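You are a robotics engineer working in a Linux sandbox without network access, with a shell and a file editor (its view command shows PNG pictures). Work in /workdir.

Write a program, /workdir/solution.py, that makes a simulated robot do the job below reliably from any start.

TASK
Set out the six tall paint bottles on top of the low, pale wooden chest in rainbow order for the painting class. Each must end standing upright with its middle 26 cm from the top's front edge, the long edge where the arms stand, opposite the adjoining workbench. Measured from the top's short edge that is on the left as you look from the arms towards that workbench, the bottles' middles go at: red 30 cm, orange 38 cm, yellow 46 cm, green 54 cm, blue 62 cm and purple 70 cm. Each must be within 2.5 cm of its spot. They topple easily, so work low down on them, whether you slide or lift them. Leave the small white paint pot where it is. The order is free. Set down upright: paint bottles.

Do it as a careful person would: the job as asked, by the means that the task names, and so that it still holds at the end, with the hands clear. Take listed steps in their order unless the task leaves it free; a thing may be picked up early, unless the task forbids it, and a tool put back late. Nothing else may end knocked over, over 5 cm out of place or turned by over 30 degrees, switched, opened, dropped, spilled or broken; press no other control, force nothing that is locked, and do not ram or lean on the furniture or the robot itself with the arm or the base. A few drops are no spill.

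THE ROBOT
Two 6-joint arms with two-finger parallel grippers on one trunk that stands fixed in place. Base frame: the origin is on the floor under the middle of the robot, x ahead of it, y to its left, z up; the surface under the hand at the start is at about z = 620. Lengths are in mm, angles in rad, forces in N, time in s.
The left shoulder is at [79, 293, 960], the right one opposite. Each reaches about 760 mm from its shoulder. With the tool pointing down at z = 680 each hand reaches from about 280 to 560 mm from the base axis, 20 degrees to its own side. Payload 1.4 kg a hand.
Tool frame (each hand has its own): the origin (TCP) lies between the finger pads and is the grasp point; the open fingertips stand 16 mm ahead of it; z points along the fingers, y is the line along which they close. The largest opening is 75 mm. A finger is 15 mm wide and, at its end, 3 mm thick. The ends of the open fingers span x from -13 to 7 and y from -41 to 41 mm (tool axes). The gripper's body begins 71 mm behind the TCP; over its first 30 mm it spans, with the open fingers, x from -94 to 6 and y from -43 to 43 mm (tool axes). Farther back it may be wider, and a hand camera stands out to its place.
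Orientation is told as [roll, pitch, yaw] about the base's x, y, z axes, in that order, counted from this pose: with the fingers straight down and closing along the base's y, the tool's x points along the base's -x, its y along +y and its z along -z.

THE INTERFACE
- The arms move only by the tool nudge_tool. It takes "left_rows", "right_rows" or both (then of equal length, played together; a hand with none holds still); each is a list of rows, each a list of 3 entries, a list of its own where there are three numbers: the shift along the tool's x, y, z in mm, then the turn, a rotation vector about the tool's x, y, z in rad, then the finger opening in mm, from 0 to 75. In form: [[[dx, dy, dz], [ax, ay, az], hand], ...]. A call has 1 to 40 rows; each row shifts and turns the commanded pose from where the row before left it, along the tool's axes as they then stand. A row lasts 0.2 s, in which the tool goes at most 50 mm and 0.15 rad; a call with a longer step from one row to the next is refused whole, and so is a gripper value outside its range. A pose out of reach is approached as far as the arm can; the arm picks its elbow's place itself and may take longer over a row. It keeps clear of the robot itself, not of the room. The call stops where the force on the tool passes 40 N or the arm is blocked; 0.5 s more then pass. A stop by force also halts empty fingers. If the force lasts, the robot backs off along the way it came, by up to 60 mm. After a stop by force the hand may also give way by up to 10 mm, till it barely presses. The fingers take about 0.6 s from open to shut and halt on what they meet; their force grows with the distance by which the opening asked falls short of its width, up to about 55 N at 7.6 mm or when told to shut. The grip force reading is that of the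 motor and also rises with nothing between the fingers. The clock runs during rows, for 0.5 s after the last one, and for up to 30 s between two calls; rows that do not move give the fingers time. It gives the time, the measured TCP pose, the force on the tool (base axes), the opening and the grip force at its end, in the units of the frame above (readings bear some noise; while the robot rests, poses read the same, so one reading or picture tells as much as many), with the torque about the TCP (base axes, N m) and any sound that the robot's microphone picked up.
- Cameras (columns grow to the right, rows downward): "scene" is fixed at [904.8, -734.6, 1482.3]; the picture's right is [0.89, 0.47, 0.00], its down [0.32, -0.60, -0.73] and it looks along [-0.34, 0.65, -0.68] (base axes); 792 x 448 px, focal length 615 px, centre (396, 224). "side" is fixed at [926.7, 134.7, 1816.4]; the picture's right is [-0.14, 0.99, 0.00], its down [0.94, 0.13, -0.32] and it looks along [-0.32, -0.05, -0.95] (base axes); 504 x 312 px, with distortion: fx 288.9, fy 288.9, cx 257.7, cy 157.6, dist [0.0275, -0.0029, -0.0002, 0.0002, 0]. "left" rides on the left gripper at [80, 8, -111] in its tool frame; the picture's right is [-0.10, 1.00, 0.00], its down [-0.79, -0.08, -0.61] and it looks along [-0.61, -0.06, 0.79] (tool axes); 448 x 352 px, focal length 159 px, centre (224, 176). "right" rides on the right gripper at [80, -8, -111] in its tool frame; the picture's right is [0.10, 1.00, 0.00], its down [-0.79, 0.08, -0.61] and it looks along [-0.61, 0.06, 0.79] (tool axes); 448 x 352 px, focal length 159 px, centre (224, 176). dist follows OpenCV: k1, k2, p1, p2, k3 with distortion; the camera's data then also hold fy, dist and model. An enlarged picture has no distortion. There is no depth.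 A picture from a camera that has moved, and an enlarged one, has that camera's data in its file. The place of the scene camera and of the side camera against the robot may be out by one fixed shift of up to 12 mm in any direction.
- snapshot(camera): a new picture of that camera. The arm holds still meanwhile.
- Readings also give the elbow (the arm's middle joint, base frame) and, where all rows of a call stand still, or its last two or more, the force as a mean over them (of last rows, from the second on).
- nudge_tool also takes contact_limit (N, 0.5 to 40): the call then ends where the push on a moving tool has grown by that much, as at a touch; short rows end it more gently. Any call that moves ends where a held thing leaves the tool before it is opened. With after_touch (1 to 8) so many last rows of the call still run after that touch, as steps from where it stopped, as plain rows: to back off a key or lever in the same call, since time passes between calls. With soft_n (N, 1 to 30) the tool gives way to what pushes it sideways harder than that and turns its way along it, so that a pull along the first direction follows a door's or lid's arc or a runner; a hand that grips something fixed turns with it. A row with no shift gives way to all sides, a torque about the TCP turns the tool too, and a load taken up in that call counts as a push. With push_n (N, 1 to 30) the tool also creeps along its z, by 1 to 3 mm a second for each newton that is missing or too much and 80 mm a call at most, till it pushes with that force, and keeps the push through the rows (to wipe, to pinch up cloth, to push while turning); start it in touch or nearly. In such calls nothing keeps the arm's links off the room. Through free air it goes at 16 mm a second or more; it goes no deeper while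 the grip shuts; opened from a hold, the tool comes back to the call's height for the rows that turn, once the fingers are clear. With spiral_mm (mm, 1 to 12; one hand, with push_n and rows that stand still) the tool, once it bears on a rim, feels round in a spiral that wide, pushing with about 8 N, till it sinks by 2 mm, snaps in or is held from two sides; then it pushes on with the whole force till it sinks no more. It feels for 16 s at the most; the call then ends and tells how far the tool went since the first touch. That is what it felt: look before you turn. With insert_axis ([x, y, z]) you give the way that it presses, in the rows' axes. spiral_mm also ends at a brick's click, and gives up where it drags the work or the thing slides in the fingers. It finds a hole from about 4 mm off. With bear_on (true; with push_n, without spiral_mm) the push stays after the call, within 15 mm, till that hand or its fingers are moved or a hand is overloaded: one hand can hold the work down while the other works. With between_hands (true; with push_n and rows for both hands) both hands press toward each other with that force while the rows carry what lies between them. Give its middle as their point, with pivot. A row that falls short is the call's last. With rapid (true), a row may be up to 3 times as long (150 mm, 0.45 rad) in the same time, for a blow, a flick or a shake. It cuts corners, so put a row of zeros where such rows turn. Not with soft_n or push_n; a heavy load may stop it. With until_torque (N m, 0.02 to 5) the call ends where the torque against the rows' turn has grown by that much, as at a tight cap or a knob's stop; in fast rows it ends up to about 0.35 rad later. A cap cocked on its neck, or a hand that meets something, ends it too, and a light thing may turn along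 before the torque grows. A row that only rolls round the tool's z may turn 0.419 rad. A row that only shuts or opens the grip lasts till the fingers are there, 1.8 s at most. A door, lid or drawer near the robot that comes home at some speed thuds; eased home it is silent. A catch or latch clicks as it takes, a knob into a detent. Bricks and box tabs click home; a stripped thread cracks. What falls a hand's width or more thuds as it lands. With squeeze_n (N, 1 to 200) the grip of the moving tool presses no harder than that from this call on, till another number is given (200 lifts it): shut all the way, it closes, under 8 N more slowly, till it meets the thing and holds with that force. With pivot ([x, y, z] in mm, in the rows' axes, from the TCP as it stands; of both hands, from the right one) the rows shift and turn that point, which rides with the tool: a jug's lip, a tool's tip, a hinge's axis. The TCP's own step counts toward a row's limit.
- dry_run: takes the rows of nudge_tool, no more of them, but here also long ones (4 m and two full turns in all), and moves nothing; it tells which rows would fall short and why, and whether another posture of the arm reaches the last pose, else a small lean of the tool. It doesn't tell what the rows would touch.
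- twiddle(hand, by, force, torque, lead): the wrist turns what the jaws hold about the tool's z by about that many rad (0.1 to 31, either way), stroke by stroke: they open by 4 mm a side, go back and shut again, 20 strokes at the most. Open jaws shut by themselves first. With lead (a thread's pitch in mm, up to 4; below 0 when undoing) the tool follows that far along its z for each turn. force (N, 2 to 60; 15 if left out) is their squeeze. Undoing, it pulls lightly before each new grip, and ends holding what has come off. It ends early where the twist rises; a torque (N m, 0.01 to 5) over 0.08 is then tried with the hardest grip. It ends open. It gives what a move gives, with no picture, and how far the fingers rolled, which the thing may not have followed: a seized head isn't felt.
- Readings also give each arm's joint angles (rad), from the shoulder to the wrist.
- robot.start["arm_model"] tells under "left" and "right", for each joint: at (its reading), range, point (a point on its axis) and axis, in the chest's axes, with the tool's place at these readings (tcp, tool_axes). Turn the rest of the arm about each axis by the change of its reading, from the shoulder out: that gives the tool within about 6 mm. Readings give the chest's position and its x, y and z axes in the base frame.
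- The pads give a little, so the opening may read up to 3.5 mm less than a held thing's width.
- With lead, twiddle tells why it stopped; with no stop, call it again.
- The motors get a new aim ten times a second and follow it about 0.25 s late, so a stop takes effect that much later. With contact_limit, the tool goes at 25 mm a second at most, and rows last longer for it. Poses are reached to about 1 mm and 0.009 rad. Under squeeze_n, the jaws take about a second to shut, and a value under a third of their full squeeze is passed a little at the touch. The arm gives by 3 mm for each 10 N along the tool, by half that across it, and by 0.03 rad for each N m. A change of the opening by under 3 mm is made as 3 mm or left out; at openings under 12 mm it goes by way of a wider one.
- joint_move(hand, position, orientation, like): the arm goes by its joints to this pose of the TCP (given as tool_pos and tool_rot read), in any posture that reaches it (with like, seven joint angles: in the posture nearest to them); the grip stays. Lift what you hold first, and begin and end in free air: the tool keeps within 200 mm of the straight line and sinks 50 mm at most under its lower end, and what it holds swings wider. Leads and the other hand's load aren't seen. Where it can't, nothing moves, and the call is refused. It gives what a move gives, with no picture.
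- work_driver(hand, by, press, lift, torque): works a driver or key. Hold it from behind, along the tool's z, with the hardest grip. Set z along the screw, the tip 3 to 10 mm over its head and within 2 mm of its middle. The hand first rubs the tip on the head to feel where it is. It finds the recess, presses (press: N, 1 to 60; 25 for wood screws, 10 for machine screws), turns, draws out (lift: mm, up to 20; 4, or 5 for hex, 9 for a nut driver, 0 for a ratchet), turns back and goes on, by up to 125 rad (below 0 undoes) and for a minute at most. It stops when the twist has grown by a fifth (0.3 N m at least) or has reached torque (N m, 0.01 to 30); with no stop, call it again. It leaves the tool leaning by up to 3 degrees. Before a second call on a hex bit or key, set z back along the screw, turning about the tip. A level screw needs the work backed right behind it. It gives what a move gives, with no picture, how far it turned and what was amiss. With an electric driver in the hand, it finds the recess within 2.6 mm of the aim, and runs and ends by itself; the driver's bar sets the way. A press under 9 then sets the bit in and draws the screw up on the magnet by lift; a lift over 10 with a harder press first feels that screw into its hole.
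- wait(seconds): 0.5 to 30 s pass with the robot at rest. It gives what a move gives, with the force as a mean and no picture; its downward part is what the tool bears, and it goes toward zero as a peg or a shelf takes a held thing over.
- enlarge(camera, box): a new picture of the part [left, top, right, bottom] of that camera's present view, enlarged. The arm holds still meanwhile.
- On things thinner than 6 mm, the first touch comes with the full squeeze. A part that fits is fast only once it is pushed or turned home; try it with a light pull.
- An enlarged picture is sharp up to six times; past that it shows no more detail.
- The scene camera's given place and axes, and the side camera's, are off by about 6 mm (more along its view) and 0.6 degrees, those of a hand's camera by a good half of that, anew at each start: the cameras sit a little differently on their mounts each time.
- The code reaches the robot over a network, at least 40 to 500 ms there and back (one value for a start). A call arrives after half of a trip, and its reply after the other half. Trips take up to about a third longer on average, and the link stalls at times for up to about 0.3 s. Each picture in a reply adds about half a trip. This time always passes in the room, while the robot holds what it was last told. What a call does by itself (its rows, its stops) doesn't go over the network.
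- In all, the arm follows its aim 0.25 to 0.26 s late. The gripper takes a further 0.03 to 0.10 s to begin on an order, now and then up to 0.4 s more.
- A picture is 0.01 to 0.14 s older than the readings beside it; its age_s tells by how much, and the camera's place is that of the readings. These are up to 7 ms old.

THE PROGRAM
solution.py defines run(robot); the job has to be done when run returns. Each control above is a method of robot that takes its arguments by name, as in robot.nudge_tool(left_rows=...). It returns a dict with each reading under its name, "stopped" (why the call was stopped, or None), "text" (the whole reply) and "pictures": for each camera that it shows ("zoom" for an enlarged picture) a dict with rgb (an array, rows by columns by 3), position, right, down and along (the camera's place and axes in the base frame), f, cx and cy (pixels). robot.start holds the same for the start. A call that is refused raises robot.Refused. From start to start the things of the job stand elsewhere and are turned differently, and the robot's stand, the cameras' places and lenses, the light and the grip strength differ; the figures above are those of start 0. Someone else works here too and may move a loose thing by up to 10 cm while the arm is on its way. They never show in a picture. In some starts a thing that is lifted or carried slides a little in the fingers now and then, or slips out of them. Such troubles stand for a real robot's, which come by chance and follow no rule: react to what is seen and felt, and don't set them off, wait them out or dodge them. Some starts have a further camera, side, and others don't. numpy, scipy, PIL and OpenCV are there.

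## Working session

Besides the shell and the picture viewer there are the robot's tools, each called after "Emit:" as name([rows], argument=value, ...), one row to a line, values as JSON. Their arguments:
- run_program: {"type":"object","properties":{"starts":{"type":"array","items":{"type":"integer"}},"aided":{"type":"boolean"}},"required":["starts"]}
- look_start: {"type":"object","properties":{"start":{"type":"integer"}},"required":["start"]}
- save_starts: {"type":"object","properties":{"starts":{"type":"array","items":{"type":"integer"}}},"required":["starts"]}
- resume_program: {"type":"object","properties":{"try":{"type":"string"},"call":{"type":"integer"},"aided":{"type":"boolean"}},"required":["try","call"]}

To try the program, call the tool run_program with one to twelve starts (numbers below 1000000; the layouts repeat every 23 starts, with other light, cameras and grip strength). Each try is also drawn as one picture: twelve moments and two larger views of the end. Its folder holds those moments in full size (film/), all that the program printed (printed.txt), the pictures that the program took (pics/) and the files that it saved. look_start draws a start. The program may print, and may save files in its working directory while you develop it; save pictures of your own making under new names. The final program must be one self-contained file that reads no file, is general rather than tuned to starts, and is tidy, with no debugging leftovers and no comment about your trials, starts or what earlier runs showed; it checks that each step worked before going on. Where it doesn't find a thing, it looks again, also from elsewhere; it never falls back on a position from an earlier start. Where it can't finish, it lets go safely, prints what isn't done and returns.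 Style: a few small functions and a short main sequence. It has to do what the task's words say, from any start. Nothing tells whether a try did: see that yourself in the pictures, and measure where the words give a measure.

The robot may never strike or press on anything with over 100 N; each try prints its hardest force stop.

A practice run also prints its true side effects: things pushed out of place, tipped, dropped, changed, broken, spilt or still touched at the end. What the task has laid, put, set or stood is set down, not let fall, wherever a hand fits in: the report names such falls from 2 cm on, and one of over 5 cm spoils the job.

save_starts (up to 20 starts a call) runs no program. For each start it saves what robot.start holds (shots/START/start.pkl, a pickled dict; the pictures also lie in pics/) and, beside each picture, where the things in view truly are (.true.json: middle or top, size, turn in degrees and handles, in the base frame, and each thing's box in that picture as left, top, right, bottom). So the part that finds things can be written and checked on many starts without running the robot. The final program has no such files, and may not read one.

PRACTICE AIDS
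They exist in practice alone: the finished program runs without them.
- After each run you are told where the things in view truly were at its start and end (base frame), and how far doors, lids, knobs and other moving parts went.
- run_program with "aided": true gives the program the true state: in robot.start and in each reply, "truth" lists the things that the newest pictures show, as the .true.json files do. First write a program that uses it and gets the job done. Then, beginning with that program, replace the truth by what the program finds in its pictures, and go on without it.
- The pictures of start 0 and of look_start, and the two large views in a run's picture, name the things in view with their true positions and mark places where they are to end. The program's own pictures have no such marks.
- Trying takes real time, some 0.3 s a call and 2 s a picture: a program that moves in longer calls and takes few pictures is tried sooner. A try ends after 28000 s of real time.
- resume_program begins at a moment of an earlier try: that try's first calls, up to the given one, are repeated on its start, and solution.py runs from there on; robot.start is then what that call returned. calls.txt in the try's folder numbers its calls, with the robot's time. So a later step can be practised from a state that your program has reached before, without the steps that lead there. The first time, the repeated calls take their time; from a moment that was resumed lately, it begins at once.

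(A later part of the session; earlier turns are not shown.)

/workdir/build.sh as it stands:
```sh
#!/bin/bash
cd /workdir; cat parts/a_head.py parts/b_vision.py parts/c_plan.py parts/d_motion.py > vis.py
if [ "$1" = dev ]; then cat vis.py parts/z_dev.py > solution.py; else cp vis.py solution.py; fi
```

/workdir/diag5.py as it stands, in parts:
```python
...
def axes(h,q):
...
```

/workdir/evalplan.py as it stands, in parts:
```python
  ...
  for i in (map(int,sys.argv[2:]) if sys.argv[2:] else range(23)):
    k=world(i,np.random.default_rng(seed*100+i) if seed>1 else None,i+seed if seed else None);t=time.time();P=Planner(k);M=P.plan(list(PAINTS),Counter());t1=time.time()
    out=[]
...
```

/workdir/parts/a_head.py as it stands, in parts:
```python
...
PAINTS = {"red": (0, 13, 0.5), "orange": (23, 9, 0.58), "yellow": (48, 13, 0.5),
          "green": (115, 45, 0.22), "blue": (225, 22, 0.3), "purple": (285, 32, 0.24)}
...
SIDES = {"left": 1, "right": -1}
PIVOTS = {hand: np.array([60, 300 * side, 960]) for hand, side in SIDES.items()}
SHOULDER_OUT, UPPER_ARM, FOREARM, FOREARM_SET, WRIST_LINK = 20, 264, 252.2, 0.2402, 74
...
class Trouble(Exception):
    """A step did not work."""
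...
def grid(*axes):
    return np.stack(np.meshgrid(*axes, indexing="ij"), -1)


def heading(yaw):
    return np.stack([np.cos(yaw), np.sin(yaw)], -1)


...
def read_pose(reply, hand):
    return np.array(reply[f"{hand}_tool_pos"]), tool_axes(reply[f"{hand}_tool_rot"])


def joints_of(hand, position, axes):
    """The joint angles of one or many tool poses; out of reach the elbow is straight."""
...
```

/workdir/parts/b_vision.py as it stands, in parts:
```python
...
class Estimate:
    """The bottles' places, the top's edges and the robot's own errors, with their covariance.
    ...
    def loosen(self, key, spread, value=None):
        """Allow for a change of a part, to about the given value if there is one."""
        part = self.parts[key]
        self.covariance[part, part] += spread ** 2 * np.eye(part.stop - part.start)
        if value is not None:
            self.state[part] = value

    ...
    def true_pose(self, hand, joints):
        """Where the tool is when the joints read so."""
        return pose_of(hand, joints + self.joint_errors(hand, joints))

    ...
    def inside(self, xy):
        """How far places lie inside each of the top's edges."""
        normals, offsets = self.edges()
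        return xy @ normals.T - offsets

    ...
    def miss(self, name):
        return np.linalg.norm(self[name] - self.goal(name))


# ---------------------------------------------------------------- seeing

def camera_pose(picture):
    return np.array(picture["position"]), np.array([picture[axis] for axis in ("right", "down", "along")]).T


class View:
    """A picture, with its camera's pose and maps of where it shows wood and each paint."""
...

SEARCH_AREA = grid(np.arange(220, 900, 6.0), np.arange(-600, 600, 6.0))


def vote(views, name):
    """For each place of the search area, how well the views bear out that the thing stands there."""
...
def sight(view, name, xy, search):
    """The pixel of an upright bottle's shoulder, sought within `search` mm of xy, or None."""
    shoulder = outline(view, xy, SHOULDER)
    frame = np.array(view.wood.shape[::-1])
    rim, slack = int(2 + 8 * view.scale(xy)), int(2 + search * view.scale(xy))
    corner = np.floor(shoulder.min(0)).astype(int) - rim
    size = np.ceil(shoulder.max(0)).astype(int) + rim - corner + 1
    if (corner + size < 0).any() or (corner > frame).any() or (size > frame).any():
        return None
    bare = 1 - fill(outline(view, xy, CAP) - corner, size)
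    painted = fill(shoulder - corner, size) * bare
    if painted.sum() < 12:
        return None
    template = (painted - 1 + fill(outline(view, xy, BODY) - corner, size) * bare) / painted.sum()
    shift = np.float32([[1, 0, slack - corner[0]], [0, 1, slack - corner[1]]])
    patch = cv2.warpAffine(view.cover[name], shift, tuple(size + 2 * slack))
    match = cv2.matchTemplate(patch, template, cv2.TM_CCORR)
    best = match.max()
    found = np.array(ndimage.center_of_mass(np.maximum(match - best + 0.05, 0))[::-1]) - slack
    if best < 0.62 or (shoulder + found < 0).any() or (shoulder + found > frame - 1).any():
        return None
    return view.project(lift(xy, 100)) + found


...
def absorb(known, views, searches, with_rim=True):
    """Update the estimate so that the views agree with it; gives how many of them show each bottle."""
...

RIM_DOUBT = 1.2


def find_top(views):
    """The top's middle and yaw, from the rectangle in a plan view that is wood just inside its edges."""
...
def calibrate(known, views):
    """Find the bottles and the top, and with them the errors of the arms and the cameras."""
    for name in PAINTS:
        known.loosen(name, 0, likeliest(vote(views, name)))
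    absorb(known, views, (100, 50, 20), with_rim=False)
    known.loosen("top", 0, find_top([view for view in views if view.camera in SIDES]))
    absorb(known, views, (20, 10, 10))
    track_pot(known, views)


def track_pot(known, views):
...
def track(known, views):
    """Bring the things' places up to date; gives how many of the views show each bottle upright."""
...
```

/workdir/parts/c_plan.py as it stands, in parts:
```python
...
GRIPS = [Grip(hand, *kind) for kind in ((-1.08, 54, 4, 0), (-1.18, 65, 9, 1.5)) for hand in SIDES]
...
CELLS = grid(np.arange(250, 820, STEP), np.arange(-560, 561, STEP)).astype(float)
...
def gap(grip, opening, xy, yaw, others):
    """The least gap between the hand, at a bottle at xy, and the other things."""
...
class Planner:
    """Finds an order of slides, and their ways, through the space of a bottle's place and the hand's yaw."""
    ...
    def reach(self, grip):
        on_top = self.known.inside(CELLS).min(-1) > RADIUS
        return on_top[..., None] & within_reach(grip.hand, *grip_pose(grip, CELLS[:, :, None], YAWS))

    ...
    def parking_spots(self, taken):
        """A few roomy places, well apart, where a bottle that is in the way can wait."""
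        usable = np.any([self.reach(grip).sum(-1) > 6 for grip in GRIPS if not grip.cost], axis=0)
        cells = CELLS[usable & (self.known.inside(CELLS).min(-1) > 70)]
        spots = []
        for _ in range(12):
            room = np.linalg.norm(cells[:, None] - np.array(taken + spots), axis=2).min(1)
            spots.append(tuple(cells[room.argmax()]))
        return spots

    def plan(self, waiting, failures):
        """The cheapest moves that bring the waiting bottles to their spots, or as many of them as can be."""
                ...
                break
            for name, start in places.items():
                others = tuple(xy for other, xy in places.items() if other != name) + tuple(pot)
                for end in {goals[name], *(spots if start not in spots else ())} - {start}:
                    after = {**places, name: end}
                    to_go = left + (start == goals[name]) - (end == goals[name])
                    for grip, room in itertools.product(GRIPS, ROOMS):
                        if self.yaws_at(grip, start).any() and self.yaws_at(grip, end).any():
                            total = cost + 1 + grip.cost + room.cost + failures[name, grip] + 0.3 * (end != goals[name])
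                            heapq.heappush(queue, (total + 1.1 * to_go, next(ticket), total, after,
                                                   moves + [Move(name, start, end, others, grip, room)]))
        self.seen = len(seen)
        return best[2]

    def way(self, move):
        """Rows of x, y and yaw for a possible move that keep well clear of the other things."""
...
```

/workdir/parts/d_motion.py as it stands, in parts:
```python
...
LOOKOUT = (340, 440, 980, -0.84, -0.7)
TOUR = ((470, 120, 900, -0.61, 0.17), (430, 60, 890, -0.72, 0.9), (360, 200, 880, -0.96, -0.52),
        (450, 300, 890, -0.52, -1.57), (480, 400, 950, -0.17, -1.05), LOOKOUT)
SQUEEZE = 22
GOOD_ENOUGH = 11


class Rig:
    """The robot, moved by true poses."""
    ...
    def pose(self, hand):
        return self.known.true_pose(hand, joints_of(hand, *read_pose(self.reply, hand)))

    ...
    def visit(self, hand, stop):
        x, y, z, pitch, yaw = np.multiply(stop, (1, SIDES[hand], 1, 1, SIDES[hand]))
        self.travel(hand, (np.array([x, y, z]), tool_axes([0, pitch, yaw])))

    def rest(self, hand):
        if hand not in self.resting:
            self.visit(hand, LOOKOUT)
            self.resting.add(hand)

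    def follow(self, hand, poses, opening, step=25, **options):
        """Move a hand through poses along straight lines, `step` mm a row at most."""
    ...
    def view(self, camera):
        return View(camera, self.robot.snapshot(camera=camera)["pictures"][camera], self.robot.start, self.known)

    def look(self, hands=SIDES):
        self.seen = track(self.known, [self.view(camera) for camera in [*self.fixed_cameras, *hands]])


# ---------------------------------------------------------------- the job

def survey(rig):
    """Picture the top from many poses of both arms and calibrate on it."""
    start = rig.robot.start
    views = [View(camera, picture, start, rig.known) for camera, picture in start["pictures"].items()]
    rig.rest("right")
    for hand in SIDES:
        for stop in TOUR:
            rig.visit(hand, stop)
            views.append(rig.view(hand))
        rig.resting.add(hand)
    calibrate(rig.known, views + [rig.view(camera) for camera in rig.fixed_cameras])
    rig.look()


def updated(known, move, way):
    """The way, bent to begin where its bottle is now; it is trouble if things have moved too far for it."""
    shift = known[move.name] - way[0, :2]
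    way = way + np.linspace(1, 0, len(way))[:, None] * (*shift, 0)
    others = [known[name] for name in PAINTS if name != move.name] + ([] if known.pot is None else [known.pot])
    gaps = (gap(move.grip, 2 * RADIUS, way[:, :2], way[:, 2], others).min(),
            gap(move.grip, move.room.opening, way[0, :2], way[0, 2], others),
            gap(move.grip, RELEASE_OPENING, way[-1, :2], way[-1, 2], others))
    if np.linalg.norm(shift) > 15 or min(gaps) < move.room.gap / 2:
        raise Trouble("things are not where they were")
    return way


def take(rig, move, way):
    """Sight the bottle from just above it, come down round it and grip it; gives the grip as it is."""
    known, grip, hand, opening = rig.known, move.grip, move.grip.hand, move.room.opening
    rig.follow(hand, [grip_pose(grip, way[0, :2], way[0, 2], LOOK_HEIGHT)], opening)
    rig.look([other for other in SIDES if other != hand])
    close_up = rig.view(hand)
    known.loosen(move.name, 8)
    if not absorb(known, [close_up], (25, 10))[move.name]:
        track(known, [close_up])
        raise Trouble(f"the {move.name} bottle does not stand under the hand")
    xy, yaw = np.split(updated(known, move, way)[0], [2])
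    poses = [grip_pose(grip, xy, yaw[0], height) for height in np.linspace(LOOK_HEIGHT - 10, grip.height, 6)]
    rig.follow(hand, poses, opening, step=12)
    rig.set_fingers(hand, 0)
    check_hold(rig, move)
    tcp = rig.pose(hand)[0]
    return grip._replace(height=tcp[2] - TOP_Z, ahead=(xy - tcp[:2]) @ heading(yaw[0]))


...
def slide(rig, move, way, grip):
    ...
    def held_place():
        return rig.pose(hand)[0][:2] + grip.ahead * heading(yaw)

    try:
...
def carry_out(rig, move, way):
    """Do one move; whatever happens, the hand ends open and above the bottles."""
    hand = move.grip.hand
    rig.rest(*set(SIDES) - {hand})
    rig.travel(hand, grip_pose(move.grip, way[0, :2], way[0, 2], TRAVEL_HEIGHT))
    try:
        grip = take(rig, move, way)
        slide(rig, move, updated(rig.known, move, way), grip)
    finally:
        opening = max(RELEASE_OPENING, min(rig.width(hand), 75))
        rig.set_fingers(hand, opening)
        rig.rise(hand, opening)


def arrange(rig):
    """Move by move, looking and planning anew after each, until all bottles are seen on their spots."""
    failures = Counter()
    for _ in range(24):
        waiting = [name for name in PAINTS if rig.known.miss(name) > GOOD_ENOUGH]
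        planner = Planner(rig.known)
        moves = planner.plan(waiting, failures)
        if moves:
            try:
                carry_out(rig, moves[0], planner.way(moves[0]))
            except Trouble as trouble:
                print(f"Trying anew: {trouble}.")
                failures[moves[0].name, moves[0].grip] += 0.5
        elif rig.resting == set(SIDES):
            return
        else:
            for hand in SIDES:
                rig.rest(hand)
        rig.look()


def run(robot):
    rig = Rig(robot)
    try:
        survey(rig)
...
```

View /workdir/m0.png

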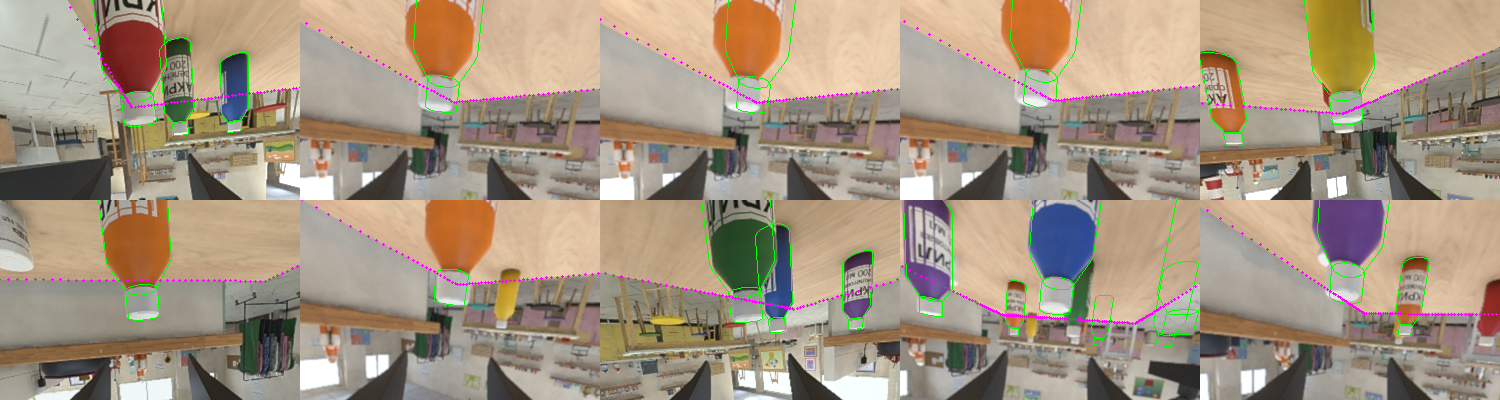

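```bash
cd /workdir && python - <<'EOF'
p='parts/b_vision.py';s=open(p).read()
s=s.replace('''    patch = cv2.warpAffine(view.cover[name], shift, tuple(size + 2 * slack))
''','''    patch = cv2.warpAffine(view.cover[name], shift, tuple(size + 2 * slack), borderMode=cv2.BORDER_REPLICATE)
''')
s=s.replace('''    if best < 0.62 or (shoulder + found < 0).any() or (shoulder + found > frame - 1).any():
        return None
''','''    overhang = 0, 0.3 * np.ptp(shoulder[:, 1])
    if best < 0.62 or (shoulder + found + overhang < 0).any() or (shoulder + found > frame - 1).any():
        return None
''')
s=s.replace('''SEARCH_AREA = grid(np.arange(220, 900, 6.0), np.arange(-600, 600, 6.0))


''','').replace('''RIM_DOUBT = 1.2


''','')
s=s.replace('''# ---------------------------------------------------------------- seeing

''','''# ---------------------------------------------------------------- seeing

SEARCH_AREA = grid(np.arange(220, 900, 6.0), np.arange(-600, 600, 6.0))
RIM_DOUBT = 1.2


''')
s=s.replace('''    absorb(known, views, (20, 10, 10))
    track_pot(known, views)
''','''    for name, count in absorb(known, views, (20, 10, 10)).items():
        if count < 3:
            raise Trouble(f"the {name} bottle was not found")
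    track_pot(known, views)
''')
open(p,'w').write(s)

p='parts/c_plan.py';s=open(p).read()
s=s.replace("        self.seen = len(seen)\n","")
s=s.replace('''        usable = np.any([self.reach(grip).sum(-1) > 6 for grip in GRIPS if not grip.cost], axis=0)
        cells = CELLS[usable & (self.known.inside(CELLS).min(-1) > 70)]
''','''        handy = np.any([(self.reach(grip).sum(-1) > 6)
                        & (np.linalg.norm(CELLS - PIVOTS[grip.hand][:2], axis=-1) < 630) for grip in GRIPS], axis=0)
        cells = CELLS[handy & (self.known.inside(CELLS).min(-1) > 70)]
''')
open(p,'w').write(s)

p='parts/d_motion.py';s=open(p).read()
s=s.replace('''        (450, 300, 890, -0.52, -1.57), (480, 400, 950, -0.17, -1.05), LOOKOUT)
SQUEEZE = 22
GOOD_ENOUGH = 11
''','''        (450, 300, 890, -0.52, -1.57), (480, 400, 950, -0.17, -1.05))
WIDER_TOUR = ((530, 390, 895, -0.8, -1.2), (560, 160, 895, -0.5, -1.3), (420, -70, 895, -0.4, -0.1),
              (300, -130, 895, -0.6, 0.3))
SQUEEZE = 22
GOOD_ENOUGH = 13
''')
s=s.replace('''    def rest(self, hand):
        if hand not in self.resting:
            self.visit(hand, LOOKOUT)
            self.resting.add(hand)
''','''    def rest(self, hands=SIDES):
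        for hand in hands:
            if hand not in self.resting:
                self.visit(hand, LOOKOUT)
                self.resting.add(hand)
''')
a=s.index("    def look(self");b=s.index("def updated")
s=s[:a]+'''    def look(self, hands=SIDES):
        self.seen = track(self.known, [self.view(camera) for camera in [*self.fixed_cameras, *hands]])

    def tour(self, stops):
        """Views from the stops of each hand in turn, and from all cameras with the arms at rest."""
        views = []
        for hand in SIDES:
            self.rest([OTHER[hand]])
            for stop in stops:
                try:
                    self.visit(hand, stop)
                    views.append(self.view(hand))
                except Trouble as trouble:
                    print(f"A view is left out: {trouble}.")
        self.rest()
        return views + [self.view(camera) for camera in [*self.fixed_cameras, *SIDES]]


# ---------------------------------------------------------------- the job

def survey(rig):
    """Picture the top from many poses and calibrate on it; if that fails, picture it again and from elsewhere."""
    try:
        rig.seen = calibrate(rig.known, rig.tour(TOUR))
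    except Trouble as trouble:
        print(f"Looking again: {trouble}.")
        rig.known = Estimate()
        rig.seen = calibrate(rig.known, rig.tour(TOUR + WIDER_TOUR))


def take_stock(rig):
    """Withdraw the arms and look; a bottle that is not seen well is sought from elsewhere too."""
    rig.rest()
    rig.look()
    if min(rig.seen.values()) < 2:
        rig.seen = track(rig.known, rig.tour(TOUR[::2]))


'''+s[b:]
s=s.replace('''    rig.look([other for other in SIDES if other != hand])
    close_up = rig.view(hand)
    known.loosen(move.name, 8)
    if not absorb(known, [close_up], (25, 10))[move.name]:
        track(known, [close_up])
        raise''','''    rig.look([OTHER[hand]])
    known.loosen(move.name, 8)
    if not absorb(known, [rig.view(hand)], (30, 10))[move.name]:
        raise''')
s=s.replace("rig.follow(hand, poses, opening, step=12)","rig.follow(hand, poses, opening, contact_limit=25)")
s=s.replace("np.linalg.norm(shift) > 15 or","np.linalg.norm(shift) > 20 or")
s=s.replace('''        return rig.pose(hand)[0][:2] + grip.ahead * heading(yaw)
''','''        tcp, axes = rig.pose(hand)
        return tcp[:2] + grip.ahead * axes[:2, 2] / np.linalg.norm(axes[:2, 2])
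''')
s=s.replace("rig.rest(*set(SIDES) - {hand})","rig.rest([OTHER[hand]])")
a=s.index("def arrange");b=s.index("def run")
s=s[:a]+'''def arrange(rig):
    """Move by move, looking and planning anew after each, until all bottles are seen on their spots."""
    failures = Counter()
    for _ in range(24):
        waiting = [name for name in PAINTS if rig.known.miss(name) > GOOD_ENOUGH
                   and sum(failures[name, grip] for grip in GRIPS) < 5]
        planner = Planner(rig.known)
        moves = planner.plan(waiting, failures)
        if not moves and rig.resting == set(SIDES):
            return
        if not moves:
            take_stock(rig)
            continue
        try:
            carry_out(rig, moves[0], planner.way(moves[0]))
            rig.look()
        except Trouble as trouble:
            print(f"Trying anew: {trouble}.")
            failures[moves[0].name, moves[0].grip] += 1
            take_stock(rig)
    take_stock(rig)


'''+s[b:]
open(p,'w').write(s)
p='parts/b_vision.py';s=open(p).read()
s=s.replace('''    for name, count in absorb(known, views, (20, 10, 10)).items():
        if count < 3:
            raise Trouble(f"the {name} bottle was not found")
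    track_pot(known, views)
''','''    seen = absorb(known, views, (20, 10, 10))
    if min(seen.values()) < 3:
        raise Trouble(f"the {min(seen, key=seen.get)} bottle was not found")
    track_pot(known, views)
    return seen
''').replace('''    """Find the bottles and the top, and with them the errors of the arms and the cameras."""''','''    """Find the bottles and the top, and the errors of arms and cameras; gives how many views show each bottle."""''')
open(p,'w').write(s)
p='parts/c_plan.py';s=open(p).read()
s=s.replace("total = cost + 1 + grip.cost + room.cost + failures[name, grip] + 0.3 * (end != goals[name])","total = cost + 1 + grip.cost + room.cost + 0.3 * (failures[name, grip] + (end != goals[name]))")
open(p,'w').write(s)
p='parts/a_head.py';s=open(p).read()
s=s.replace('''PIVOTS =''','''OTHER = {"left": "right", "right": "left"}
PIVOTS =''',1)
open(p,'w').write(s)
p='evalplan.py';s=open(p).read()
s=s.replace("P.seen,","").replace("i+seed if seed else None","None")
open(p,'w').write(s)
EOF
cat > parts/z_dev.py <<'EOF'


# ---- practice logging
import pickle
np.set_printoptions(precision=1, suppress=True, linewidth=200)
LOG = open("log.txt", "w")
REC, RIG, STATE = [], [], {"off": np.zeros(2), "T": None, "move": None}
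def log(*a):
    print(*a, file=LOG, flush=True)
def _truth(r):
    return [t for t in r.get("truth") or [] if t["name"] in ("paint bottle", "paint pot")]
class Spy:
    def __init__(s, robot):
        s.r, s.start, s.Refused, s.n, s.things = robot, robot.start, robot.Refused, 0, [t["centre"] for t in _truth(robot.start)]
        REC.append(("start", {}, robot.start))
    def __getattr__(s, name):
        def f(**kw):
            s.n += 1
            try:
                r = getattr(s.r, name)(**kw)
            except s.Refused as e:
                log("  REFUSED", name, e); REC.append(("refused", kw, {"pictures": {}})); raise
            REC.append((name, kw, r))
            T = _truth(r); k = RIG[0].known
            tcps = [RIG[0].known.true_pose(h, joints_of(h, *read_pose(r if "t" in r else RIG[0].reply, h)))[0] for h in SIDES]
            for t in T:
                d = min((np.linalg.norm(np.subtract(t["centre"], c)) for c in s.things), default=0)
                if d > 1.5:
                    s.things.append(t["centre"])
                    if min(np.linalg.norm(p - t["centre"]) for p in tcps) > 45 and (t["name"] == "paint bottle" or d < 105):
                        log("  !!MOVED", s.n, t["name"], t["centre"], "tilt", t["tilt"], round(d))
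            if name != "snapshot" and STATE["move"]:
                h = kw.get("hand") or [k[:-5] for k in kw if k.endswith("_rows")][0]
                p, R = k.true_pose(h, joints_of(h, *read_pose(r, h)))
                rel = [np.array(t["centre"][:2]) + STATE["off"] - p[:2] for t in T]
                fw = R[:2, 2] / np.hypot(*R[:2, 2])
                rel = [(f"rel {d @ fw:.0f},{d @ [-fw[1], fw[0]]:.0f} tilt {t['tilt']} foot {t['foot_top_z'][0] - 620:.0f}") for d, t in zip(rel, T) if np.hypot(*d) < 45]
                log(" ", s.n, r["t"], name[:5], h[0], len(kw.get(h + "_rows", [])), "tcp", p, "F", np.round(r[h + "_contact_force"]), "w", r[h + "_grip_width"], *rel, (r["stopped"] or "")[:90])
            return r
        return f
_init, _look, _carry, _run, _take, _survey = Rig.__init__, Rig.look, carry_out, run, take, survey
def __init(s, robot):
    _init(s, robot); RIG.append(s)
def report(s, before):
    now = np.array([s.known[n] for n in PAINTS])
    T = [t for rec in REC[-4:] for t in _truth(rec[2]) if t["name"] == "paint bottle"]
    E = np.array([min((p - t["centre"][:2] for t in T), key=np.linalg.norm) for p in now]) if T else now * 0
    STATE["off"] = np.median(E, axis=0)
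    log("look", s.robot.n, "seen", "".join(str(min(v, 9)) for v in s.seen.values()), "jump", np.hypot(*(now - before).T).round(), "miss", np.array([s.known.miss(n) for n in PAINTS]).round(), "pot", s.known.pot, *(("off", STATE["off"], "err", np.hypot(*(E - STATE["off"]).T).round()) if T else ()))
def __look(s, hands=SIDES):
    before = np.array([s.known[n] for n in PAINTS])
    _look(s, hands); report(s, before)
def survey(rig):
    _survey(rig); report(rig, np.array([rig.known[n] for n in PAINTS]))
def carry_out(rig, move, way):
    log("MOVE", move.name, move.grip.hand, "far" if move.grip.cost else "", move.room.gap, np.array(move.start), np.array(move.end), np.degrees(way[[0, -1], 2]), len(way), "mingap", gap(move.grip, 52, way[:, :2], way[:, 2], move.others).min())
    STATE["move"] = move
    try:
        _carry(rig, move, way)
    except Trouble as t:
        log("TROUBLE", t); raise
    finally:
        STATE["move"] = None
def take(rig, move, way):
    g = _take(rig, move, way)
    log("  grip", round(g.height, 1), round(g.ahead, 1), "shift", rig.known[move.name] - way[0, :2])
    return g
Rig.__init__, Rig.look = __init, __look
def run(robot):
    try:
        _run(Spy(robot))
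    finally:
        k = RIG[0].known
        log("arms", *[np.r_[np.degrees(k["arm", h][:6]), k["arm", h][6:9]] for h in SIDES], "top", k["top"], RIG[0].fixed_cameras)
        pickle.dump(REC, open("rec.pkl", "wb"))
EOF
./build.sh dev; python evalplan.py 0 13 12 19
```

```text
13 OK yL12/100(11) oL12/28(17) rL12/28(30) gR12/26(15) bR12/28(13) pR12/28(20) 1.6 0.1
12 OK gL12/39(8) bR12/28(21) rL12/92P(11) pR12/27(46) yL12/28(22) oL12/28(10) rL12/28(19) 3.9 0.1
19 OK bR12/48(8) pR12/26(23) rL12/36P(13) gL12/23(12) yL12/28(9) oL12/28(22) rL12/28(24) 2.7 0.1
```

Emit:
run_program(starts=[13,22], aided=true)

```text
start 13: the program ran to its end; ended at 200 s after 129 calls; force stops 0; side effects: none; picture: runs/013_start13/film.png
truly, at the start (base frame, mm): paint bottle middle [310.0, -28.0, 691.0], turned 170.0 degrees; plan chest top top [600.0, -10.0, 620.0], turned -90.0 degrees; paint bottle middle [677.0, 58.0, 691.0], turned -13.0 degrees; paint bottle middle [428.0, 144.0, 691.0], turned 171.0 degrees; paint bottle middle [367.0, -189.0, 691.0], turned -152.0 degrees; paint bottle middle [493.0, -255.0, 691.0], turned -26.0 degrees; paint bottle middle [692.0, -193.0, 691.0], turned -106.0 degrees; top plan chest drawer middle [531.0, -10.0, 532.0], slid to 0.0 (shut 0.0, open 613.0)
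truly, at the end (base frame, mm): paint bottle middle [503.0, 185.0, 691.0], turned 162.0 degrees; plan chest top top [600.0, -10.0, 620.0], turned -90.0 degrees; paint bottle middle [493.0, 108.0, 691.0], turned 56.0 degrees; paint bottle middle [501.0, 27.0, 691.0], turned -115.0 degrees; paint bottle middle [503.0, -51.0, 691.0], turned -159.0 degrees; paint bottle middle [498.0, -132.0, 691.0], turned -25.0 degrees; paint bottle middle [501.0, -216.0, 691.0], turned -93.0 degrees
truly, parts that move: top plan chest drawer slides from 0 (shut) to 613 (open) mm: 0 at the start, 0 to 0 on the way, 0 at the end; second plan chest drawer slides from 0 (shut) to 613 (open) mm: 0 at the start, 0 to 0 on the way, 0 at the end; third plan chest drawer slides from 0 (shut) to 613 (open) mm: 0 at the start, 0 to 0 on the way, 0 at the end

start 22: the program ran to its end; ended at 183 s after 132 calls; force stops 0; side effects: none; picture: runs/013_start22/film.png
truly, at the start (base frame, mm): paint bottle middle [540.0, -147.0, 691.0], turned -121.0 degrees; plan chest top top [650.0, -10.0, 620.0], turned -90.0 degrees; paint bottle middle [731.0, -86.0, 691.0], turned -45.0 degrees; paint bottle middle [457.0, -34.0, 691.0], turned 107.0 degrees; paint bottle middle [390.0, -295.0, 691.0], turned 4.0 degrees; paint bottle middle [455.0, -383.0, 691.0], turned -62.0 degrees; paint bottle middle [704.0, -242.0, 691.0], turned 0.0 degrees
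truly, at the end (base frame, mm): paint bottle middle [555.0, 183.0, 691.0], turned -114.0 degrees; plan chest top top [650.0, -10.0, 620.0], turned -90.0 degrees; paint bottle middle [555.0, 109.0, 691.0], turned 6.0 degrees; paint bottle middle [552.0, 26.0, 691.0], turned 112.0 degrees; paint bottle middle [555.0, -50.0, 691.0], turned 40.0 degrees; paint bottle middle [554.0, -128.0, 691.0], turned -55.0 degrees; paint bottle middle [557.0, -211.0, 691.0], turned 14.0 degrees
truly, parts that move: top plan chest drawer slides from 0 (shut) to 613 (open) mm: 0 at the start, 0 to 0 on the way, 0 at the end; second plan chest drawer slides from 0 (shut) to 613 (open) mm: 0 at the start, 0 to 0 on the way, 0 at the end; third plan chest drawer slides from 0 (shut) to 613 (open) mm: 0 at the start, 0 to 0 on the way, 0 at the end
```

```bash
cd /workdir && ls && ls runs && cat parts/a_head.py parts/b_vision.py
```

```text
boxfit.py
build.sh
cstat.py
d1.py
d10.py
d2.py
d3.py
d4.py
d5.py
d6.py
d7.py
d8.py
d9.py
diag.py
diag10.py
diag11.py
diag12.py
diag13.py
diag14.py
diag2.py
diag3.py
diag4.py
diag5.py
diag6.py
diag7.py
diag8.py
diag9.py
dq.npy
e1.txt
e2.txt
evalcal.py
evalplan.py
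evalvis.py
exp_held.py
grid.py
heldfits.pkl
kin.py
layouts.py
m0.png
m1.png
m2.png
m3.png
mont.py
obs.pkl
obs2.pkl
ovl.py
parts
pics
plan0.py
prof.py
reach.py
replay.py
runs
shots
solution.py
start0
summ.py
tri.py
v1.py
v2.py
v3.py
vis.py
vis0.py
vis_old.py
003_start22
004_start3
005_start0
006_start23
007_start0
007_start1
007_start10
007_start13
007_start14
007_start16
007_start2
007_start21
007_start22
007_start3
007_start5
007_start8
008_start13
009_start13
010_start13
011_start0
011_start13
011_start22
011_start5
012_start1
012_start10
012_start13
012_start14
012_start2
012_start21
012_start3
012_start8
013_start13
013_start22
"""Slide six paint bottles into a rainbow row on the chest, gripping each low on its body.

Lengths are in mm and angles in rad, in the robot's base frame unless said otherwise.
A pose is a pair: a position, and a matrix whose columns are the axes.
"""
import heapq
import itertools
from collections import Counter, namedtuple
from functools import lru_cache

import cv2
import numpy as np
from scipy import ndimage, sparse
from scipy.sparse.csgraph import dijkstra
from scipy.spatial.transform import Rotation

# The job
ROW_DEPTH = 260
ROW_OFFSETS = {"red": 300, "orange": 380, "yellow": 460, "green": 540, "blue": 620, "purple": 700}
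TOLERANCE = 25

# The things: a bottle's outline as (height, radius), a paint as (hue, hue range, least saturation)
TOP_Z, TOP_DEPTH, TOP_LENGTH = 620, 720, 1000
RADIUS, HEIGHT, CAP_RADIUS = 26, 142, 13.5
BODY = ((0, RADIUS), (99, RADIUS), (120, 13))
SHOULDER = ((88, RADIUS),) + BODY[1:]
CAP = ((121, CAP_RADIUS), (HEIGHT, CAP_RADIUS))
PAINTS = {"red": (0, 13, 0.5), "orange": (23, 9, 0.58), "yellow": (48, 13, 0.5),
          "green": (115, 45, 0.22), "blue": (225, 22, 0.3), "purple": (285, 32, 0.24)}
POT = "pot"

# The arms; their joints are azimuth, shoulder, elbow bend, wrist pitch, swing and roll
SIDES = {"left": 1, "right": -1}
OTHER = {"left": "right", "right": "left"}
PIVOTS = {hand: np.array([60, 300 * side, 960]) for hand, side in SIDES.items()}
SHOULDER_OUT, UPPER_ARM, FOREARM, FOREARM_SET, WRIST_LINK = 20, 264, 252.2, 0.2402, 74
WRIST_TO_TCP = np.array([44, 0, 166.3])
MOST_JOINT_CHANGE = 0.15
FINGERS_DOWN = np.diag([-1.0, 1, -1])
FINGERS_AHEAD = np.array([[0.0, 0, 1], [0, 1, 0], [-1, 0, 0]])


class Trouble(Exception):
    """A step did not work."""


# ---------------------------------------------------------------- geometry

def lift(xy, height):
    """The point or points at a height over places on the top."""
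    xy = np.asarray(xy, float)
    return np.concatenate([xy, np.full(xy.shape[:-1] + (1,), TOP_Z + height)], -1)


def grid(*axes):
    return np.stack(np.meshgrid(*axes, indexing="ij"), -1)


def heading(yaw):
    return np.stack([np.cos(yaw), np.sin(yaw)], -1)


def turned(*vector):
    return cv2.Rodrigues(np.array(vector, float))[0]


def tool_axes(orientation):
    return Rotation.from_euler("xyz", orientation).as_matrix() @ FINGERS_DOWN


def read_pose(reply, hand):
    return np.array(reply[f"{hand}_tool_pos"]), tool_axes(reply[f"{hand}_tool_rot"])


def joints_of(hand, position, axes):
    """The joint angles of one or many tool poses; out of reach the elbow is straight."""
    wrist = position - axes @ WRIST_TO_TCP - PIVOTS[hand]
    azimuth = np.arctan2(wrist[..., 1], wrist[..., 0])
    cos, sin = np.cos(azimuth)[..., None], np.sin(azimuth)[..., None]
    across = cos * axes[..., 1, :] - sin * axes[..., 0, :]
    dip = np.arctan2(-axes[..., 2, 2], (cos * axes[..., 0, :] + sin * axes[..., 1, :])[..., 2])
    out = np.hypot(wrist[..., 0], wrist[..., 1]) - SHOULDER_OUT - WRIST_LINK * np.cos(dip)
    up = wrist[..., 2] + WRIST_LINK * np.sin(dip)
    bend = np.arccos(np.clip((out ** 2 + up ** 2 - UPPER_ARM ** 2 - FOREARM ** 2) / (2 * UPPER_ARM * FOREARM), -1, 1))
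    shoulder = np.arctan2(out, up) - np.arctan2(FOREARM * np.sin(bend), UPPER_ARM + FOREARM * np.cos(bend))
    return np.stack([azimuth, shoulder, bend, dip + np.pi / 2 - shoulder - bend - FOREARM_SET,
                     np.arcsin(across[..., 2].clip(-1, 1)), np.arctan2(across[..., 0], across[..., 1])], -1)


def pose_of(hand, joints):
    azimuth, shoulder, bend, pitch, swing, roll = joints
    dip = shoulder + bend + FOREARM_SET + pitch - np.pi / 2
    axes = turned(0, 0, azimuth) @ turned(0, dip, 0) @ turned(0, 0, swing) @ turned(roll, 0, 0) @ FINGERS_AHEAD
    up, out = np.array([UPPER_ARM, FOREARM, WRIST_LINK]) @ heading([shoulder, shoulder + bend, dip + np.pi / 2])
    return PIVOTS[hand] + [*((SHOULDER_OUT + out) * heading(azimuth)), up] + axes @ WRIST_TO_TCP, axes


# ---------------------------------------------------------------- what is known

class Estimate:
    """The bottles' places, the top's edges and the robot's own errors, with their covariance.

    An arm's error is an offset for each joint, and a shift and a turn of its base; a camera's is a
    shift and a turn. The top is given by its middle and its yaw.
    """

    SPREADS = {**{("arm", hand): [0.014, 0.007, 0.006, 0.04, 0.028, 0.04, 9, 3, 2.5, 0.003, 0.007, 0.014]
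                  for hand in SIDES},
               **{hand: [3, 3, 4] + [0.005] * 3 for hand in SIDES},
               **{camera: [9] * 3 + [0.007] * 3 for camera in ("scene", "side")},
               **{name: [100, 100] for name in PAINTS},
               "top": [30, 30, 0.05]}
    USUAL_SAG = [0, 0.022, 0, 0, 0, 0, 0, 0, 1, 0, -0.018, 0]

    def __init__(self):
        ends = np.cumsum([len(spread) for spread in self.SPREADS.values()])
        self.parts = {key: slice(end - len(spread), end) for (key, spread), end in zip(self.SPREADS.items(), ends)}
        self.state = np.zeros(ends[-1])
        self.covariance = np.diag(np.concatenate(list(self.SPREADS.values())) ** 2)
        self.pot = None

    def __getitem__(self, key):
        return self.state[self.parts[key]].copy()

    def loosen(self, key, spread, value=None):
        """Allow for a change of a part, to about the given value if there is one."""
        part = self.parts[key]
        self.covariance[part, part] += spread ** 2 * np.eye(part.stop - part.start)
        if value is not None:
            self.state[part] = value

    def joint_errors(self, hand, joints):
        """What to add to joint readings. The base's error acts through the joints, so it fades at full stretch."""
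        offsets, shift, turn = np.split(self["arm", hand] + self.USUAL_SAG, [6, 9])
        position, axes = pose_of(hand, joints)
        slight = turned(*turn / 100)
        moved = PIVOTS[hand] + slight @ (position - PIVOTS[hand]) + shift / 100
        change = 100 * (joints_of(hand, moved, slight @ axes) - joints)
        return offsets + change / max(1, abs(change).max() / MOST_JOINT_CHANGE)

    def true_pose(self, hand, joints):
        """Where the tool is when the joints read so."""
        return pose_of(hand, joints + self.joint_errors(hand, joints))

    def command_for(self, hand, pose):
        """The pose to ask for, so that the tool truly gets the given one."""
        joints = wanted = joints_of(hand, *pose)
        for _ in range(6):
            joints = wanted - self.joint_errors(hand, joints)
            joints[2] = max(joints[2], 0.08)
        return pose_of(hand, joints)

    def edges(self):
        """The inward normals of the top's front, right, back and left edge, and their offsets."""
        normals = heading(self["top"][2] + np.arange(4) * np.pi / 2)
        return normals, normals @ self["top"][:2] - np.array([TOP_DEPTH, TOP_LENGTH] * 2) / 2

    def inside(self, xy):
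        """How far places lie inside each of the top's edges."""
        normals, offsets = self.edges()
        return xy @ normals.T - offsets

    def goal(self, name):
        normals, offsets = self.edges()
        return (offsets[0] + ROW_DEPTH) * normals[0] + (offsets[3] + ROW_OFFSETS[name]) * normals[3]

    def miss(self, name):
        return np.linalg.norm(self[name] - self.goal(name))


# ---------------------------------------------------------------- seeing

SEARCH_AREA = grid(np.arange(220, 900, 6.0), np.arange(-600, 600, 6.0))
RIM_DOUBT = 1.2


def camera_pose(picture):
    return np.array(picture["position"]), np.array([picture[axis] for axis in ("right", "down", "along")]).T


class View:
    """A picture, with its camera's pose and maps of where it shows wood and each paint."""

    def __init__(self, camera, picture, start, known):
        self.camera, self.picture = camera, picture
        self.mount = position, axes = camera_pose(picture)
        if camera in SIDES:
            (tcp, tool), (first_position, first_axes) = read_pose(start, camera), camera_pose(start["pictures"][camera])
            self.mount = (first_position - tcp) @ tool, tool.T @ first_axes
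            tool = axes @ self.mount[1].T
            self.joints = joints_of(camera, position - tool @ self.mount[0], tool)
        self.aim(known)
        self.sort_colours()

    def aim(self, known):
        """Take the pose that the estimate gives the camera."""
        (position, axes), error = self.mount, known[self.camera]
        self.position, self.axes = position + axes @ error[:3], axes @ turned(*error[3:])
        if self.camera in SIDES:
            tcp, tool = known.true_pose(self.camera, self.joints)
            self.position, self.axes = tcp + tool @ self.position, tool @ self.axes

    def sort_colours(self):
        rgb = cv2.GaussianBlur(self.picture["rgb"].astype(np.float32) / 255, (3, 3), 0.6)
        hue, saturation, value = cv2.split(cv2.cvtColor(rgb, cv2.COLOR_RGB2HSV))
        middle = lift(grid(np.arange(330, 850, 15), np.arange(-400, 400, 15)), 0)
        seen = self.sample(rgb, middle, 0).reshape(-1, 3)
        seen = seen[seen.max(1) > 0.4]
        wood = np.median(seen if len(seen) else rgb.reshape(-1, 3), axis=0)
        tint = np.clip(saturation * wood.max() / max(np.ptp(wood), 0.05), 0, 1)
        self.wood = np.where(value > 0.55 * wood.max(), tint, np.nan).astype(np.float32)
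        self.cover = {POT: np.nan_to_num(1 - self.wood)}
        for name, (tone, spread, least) in PAINTS.items():
            pure = ((abs((hue - tone + 180) % 360 - 180) < spread)
                    & (saturation > least) & (saturation * value > 0.06))
            self.cover[name] = paint_cover(rgb, pure, wood)

    def project(self, points):
        """Pixels of the points; those behind the camera land outside the picture."""
        pic, local = self.picture, (points - self.position) @ self.axes
        ray = np.where(local[..., 2:] > 10, local[..., :2] / np.maximum(local[..., 2:], 10), 3).clip(-3, 3)
        k1, k2 = pic.get("dist", (0, 0))[:2]
        r2 = np.minimum((ray ** 2).sum(-1, keepdims=True), 3)
        return (ray * (1 + k1 * r2 + k2 * r2 ** 2) * [pic["f"], pic.get("fy", pic["f"])]
                + [pic["cx"] - 0.5, pic["cy"] - 0.5])

    def sample(self, image, points, outside):
        return pick(image, self.project(points), outside)

    def scale(self, xy):
        """Pixels to the millimetre at a bottle's shoulder."""
        return self.picture["f"] / np.linalg.norm(lift(xy, 100) - self.position)


def pick(image, pixels, outside=np.nan):
    return cv2.remap(image, pixels.astype(np.float32), None, cv2.INTER_LINEAR, borderValue=outside)


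def paint_cover(rgb, pure, wood):
    """The share of each pixel that a paint covers, from the pixels that show it pure."""
    weight = cv2.blur(pure.astype(np.float32), (5, 5))
    paint = cv2.blur(rgb * pure[..., None], (5, 5)) / np.maximum(weight, 0.01)[..., None] - wood
    share = ((rgb - wood) * paint).sum(-1) / np.maximum((paint ** 2).sum(-1), 1e-3)
    return (share.clip(0, 1) * (weight > 0.02)).astype(np.float32)


def vote(views, name):
    """For each place of the search area, how well the views bear out that the thing stands there."""
    inside, around = ((0, 60), (0, 108), (-14, 92), (14, 92)), ((-44, 92), (44, 92))
    if name == POT:
        inside, around = ((0, 20), (0, 50), (-14, 40), (14, 40)), ((-40, 30), (40, 30), (0, -45))
    score = 0
    for view in views:
        ray = SEARCH_AREA - view.position[:2]
        across = heading(np.arctan2(ray[..., 1], ray[..., 0]) + np.pi / 2)
        shown = [np.mean([view.sample(view.cover[name], lift(SEARCH_AREA + side * across, height), 0)
                          for side, height in probes], axis=0) for probes in (inside, around)]
        score = score + np.maximum(shown[0] - shown[1], 0)
    return ndimage.gaussian_filter(score, 1)


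def likeliest(score):
    return SEARCH_AREA[np.unravel_index(score.argmax(), score.shape)]


def outline(view, xy, profile):
    """The pixels round a bottle's part."""
    circle = heading(np.linspace(0, 2 * np.pi, 24, endpoint=False))
    points = np.concatenate([lift(xy + radius * circle, height) for height, radius in profile])
    return cv2.convexHull(view.project(points).astype(np.float32))[:, 0]


def fill(polygon, size):
    fine = np.zeros(4 * size[::-1], np.uint8)
    cv2.fillConvexPoly(fine, np.round(4 * polygon + 1.5).astype(np.int32), 255)
    return cv2.resize(fine, tuple(size), interpolation=cv2.INTER_AREA).astype(np.float32) / 255


def sight(view, name, xy, search):
    """The pixel of an upright bottle's shoulder, sought within `search` mm of xy, or None."""
    shoulder = outline(view, xy, SHOULDER)
    frame = np.array(view.wood.shape[::-1])
    rim, slack = int(2 + 8 * view.scale(xy)), int(2 + search * view.scale(xy))
    corner = np.floor(shoulder.min(0)).astype(int) - rim
    size = np.ceil(shoulder.max(0)).astype(int) + rim - corner + 1
    if (corner + size < 0).any() or (corner > frame).any() or (size > frame).any():
        return None
    bare = 1 - fill(outline(view, xy, CAP) - corner, size)
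    painted = fill(shoulder - corner, size) * bare
    if painted.sum() < 12:
        return None
    template = (painted - 1 + fill(outline(view, xy, BODY) - corner, size) * bare) / painted.sum()
    shift = np.float32([[1, 0, slack - corner[0]], [0, 1, slack - corner[1]]])
    patch = cv2.warpAffine(view.cover[name], shift, tuple(size + 2 * slack), borderMode=cv2.BORDER_REPLICATE)
    match = cv2.matchTemplate(patch, template, cv2.TM_CCORR)
    best = match.max()
    found = np.array(ndimage.center_of_mass(np.maximum(match - best + 0.05, 0))[::-1]) - slack
    overhang = 0, 0.3 * np.ptp(shoulder[:, 1])
    if best < 0.62 or (shoulder + found + overhang < 0).any() or (shoulder + found > frame - 1).any():
        return None
    return view.project(lift(xy, 100)) + found


def rim_points(known, edge, share):
    """Points on the top's edges, each the given share of the way along its edge."""
    normals, offsets = known.edges()
    way = (1 - share) * offsets[(edge + 1) % 4] - share * offsets[edge - 1]
    return lift(offsets[edge, None] * normals[edge] + way[:, None] * normals[(edge + 1) % 4], 0)


def trace_rim(view, known, search):
    """Where the wood ends within `search` pixels of the edges: edge, share, pixel and inward normal."""
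    edge, share = np.repeat(np.arange(4), 24), np.tile(np.linspace(0.03, 0.97, 24), 4)
    pixels = view.project(rim_points(known, edge, share))
    along = view.project(rim_points(known, edge, share + 0.002)) - pixels
    inward = along[:, ::-1] * [-1, 1] / np.maximum(np.linalg.norm(along, axis=1, keepdims=True), 1e-9)
    steps = np.arange(-search - 4, search + 4.1, 0.25)
    wood = pick(view.wood, pixels[:, None] + steps[:, None] * inward[:, None])
    rise = 16 + np.nan_to_num(ndimage.gaussian_filter1d(wood, 3, order=1))[:, 16:-16].argmax(1)
    before, after = (np.take_along_axis(wood, rise[:, None] + way * np.arange(10, 16), 1).mean(1) for way in (-1, 1))
    clear = (before < 0.5) & (after > 0.75) & np.isfinite(wood).all(1) & (known.inside(view.position[:2]) > 0)[edge]
    return edge[clear], share[clear], (pixels + steps[rise, None] * inward)[clear], inward[clear]


def robust_fit(errors, x, softness):
    """A step that makes the errors small, discounting wild ones, and the information gained.

    Each unknown is expected within about 1 of 0.
    """
    error = errors(x)
    slope = np.array([errors(x + 0.01 * unit) - error for unit in np.eye(len(x))]).T / 0.01
    step = np.zeros(len(x))
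    for width in softness * np.geomspace(8, 1, 12):
        weighted = slope.T / (1 + ((error + slope @ step) / width) ** 2)
        information = weighted @ slope + np.eye(len(x))
        step = -np.linalg.solve(information, weighted @ error + x)
    return x + step, information


def absorb(known, views, searches, with_rim=True):
    """Update the estimate so that the views agree with it; gives how many of them show each bottle."""
    prior, root = known.state.copy(), np.linalg.cholesky(known.covariance)

    def errors(x):
        known.state = prior + root @ x
        for view in views:
            view.aim(known)
        misses = [(view.project(lift(known[name], 100)) - pixel) / doubt for view, name, pixel, doubt in sightings]
        misses += [((view.project(rim_points(known, edge, share)) - pixels) * inward).sum(1) / RIM_DOUBT
                   for view, edge, share, pixels, inward in rims]
        return np.concatenate([[]] + misses)

    x = np.zeros(len(prior))
    for search in searches:
        sightings = [(view, name, pixel, 0.5 + 1.5 * view.scale(known[name])) for view in views for name in PAINTS
                     if (pixel := sight(view, name, known[name], search)) is not None]
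        rims = [(view, *trace_rim(view, known, search / 3)) for view in views if with_rim]
        x, information = robust_fit(errors, x, max(1, search / 25))
        misses = np.linalg.norm(errors(x)[:2 * len(sightings)].reshape(-1, 2), axis=1)
    known.covariance = root @ np.linalg.solve(information, root.T)
    agreeing = [name for (_, name, _, _), miss in zip(sightings, misses) if miss < 4]
    return {name: agreeing.count(name) for name in PAINTS}


def find_top(views):
    """The top's middle and yaw, from the rectangle in a plan view that is wood just inside its edges."""
    step = 4
    places = grid(np.arange(-700, 700, step), np.arange(-800, 800, step))
    size = np.array([TOP_DEPTH, TOP_LENGTH]) // step
    inner, outer = (np.pad(np.ones(size + 2 * rim, np.float32), 5 - rim) for rim in (-5, 5))
    top = np.pad(np.ones(size, np.float32), 5)
    template = (top - inner) / (top - inner).sum() - (outer - top) / (outer - top).sum()
    fits = []
    for yaw in np.radians(np.arange(-15, 15.1, 1)):
        plan = (600, 0) + places @ heading(np.array([yaw, yaw + np.pi / 2]))
        layers = np.ma.masked_invalid([view.sample(view.wood, lift(plan, 0), np.nan) for view in views])
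        match = cv2.matchTemplate((layers ** 2).mean(0).filled(0.5).astype(np.float32), template, cv2.TM_CCORR)
        fits.append((match.max(), *plan[tuple(np.unravel_index(match.argmax(), match.shape) + size // 2 + 5)], yaw))
    score, *top = max(fits)
    if score < 0.2:
        raise Trouble("the chest's top was not found")
    return top


def calibrate(known, views):
    """Find the bottles and the top, and the errors of arms and cameras; gives how many views show each bottle."""
    for name in PAINTS:
        known.loosen(name, 0, likeliest(vote(views, name)))
    absorb(known, views, (100, 50, 20), with_rim=False)
    known.loosen("top", 0, find_top([view for view in views if view.camera in SIDES]))
    seen = absorb(known, views, (20, 10, 10))
    if min(seen.values()) < 3:
        raise Trouble(f"the {min(seen, key=seen.get)} bottle was not found")
    track_pot(known, views)
    return seen


def track_pot(known, views):
    bottles = np.array([known[name] for name in PAINTS])
    bare = np.linalg.norm(SEARCH_AREA[:, :, None] - bottles, axis=-1).min(-1) > 45
    score = vote(views, POT) * bare * (known.inside(SEARCH_AREA).min(-1) > 30)
    if known.pot is not None:
        distance = np.linalg.norm(SEARCH_AREA - known.pot, axis=-1)
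        score *= distance < 140
    if score.max() > 1.1:
        known.pot = likeliest(score)


def track(known, views):
    """Bring the things' places up to date; gives how many of the views show each bottle upright."""
    on_top = known.inside(SEARCH_AREA).min(-1) > 10
    for name in PAINTS:
        places = known[name], likeliest(vote(views, name) * on_top)
        here, there = (sum(sight(view, name, xy, 8) is not None for view in views) for xy in places)
        jump = np.linalg.norm(places[1] - places[0])
        if jump > 10 and there > max(here, jump > 150):
            known.loosen(name, 20, places[1])
        known.loosen(name, 4)
    seen = absorb(known, views, (20, 10))
    track_pot(known, views)
    return seen
```

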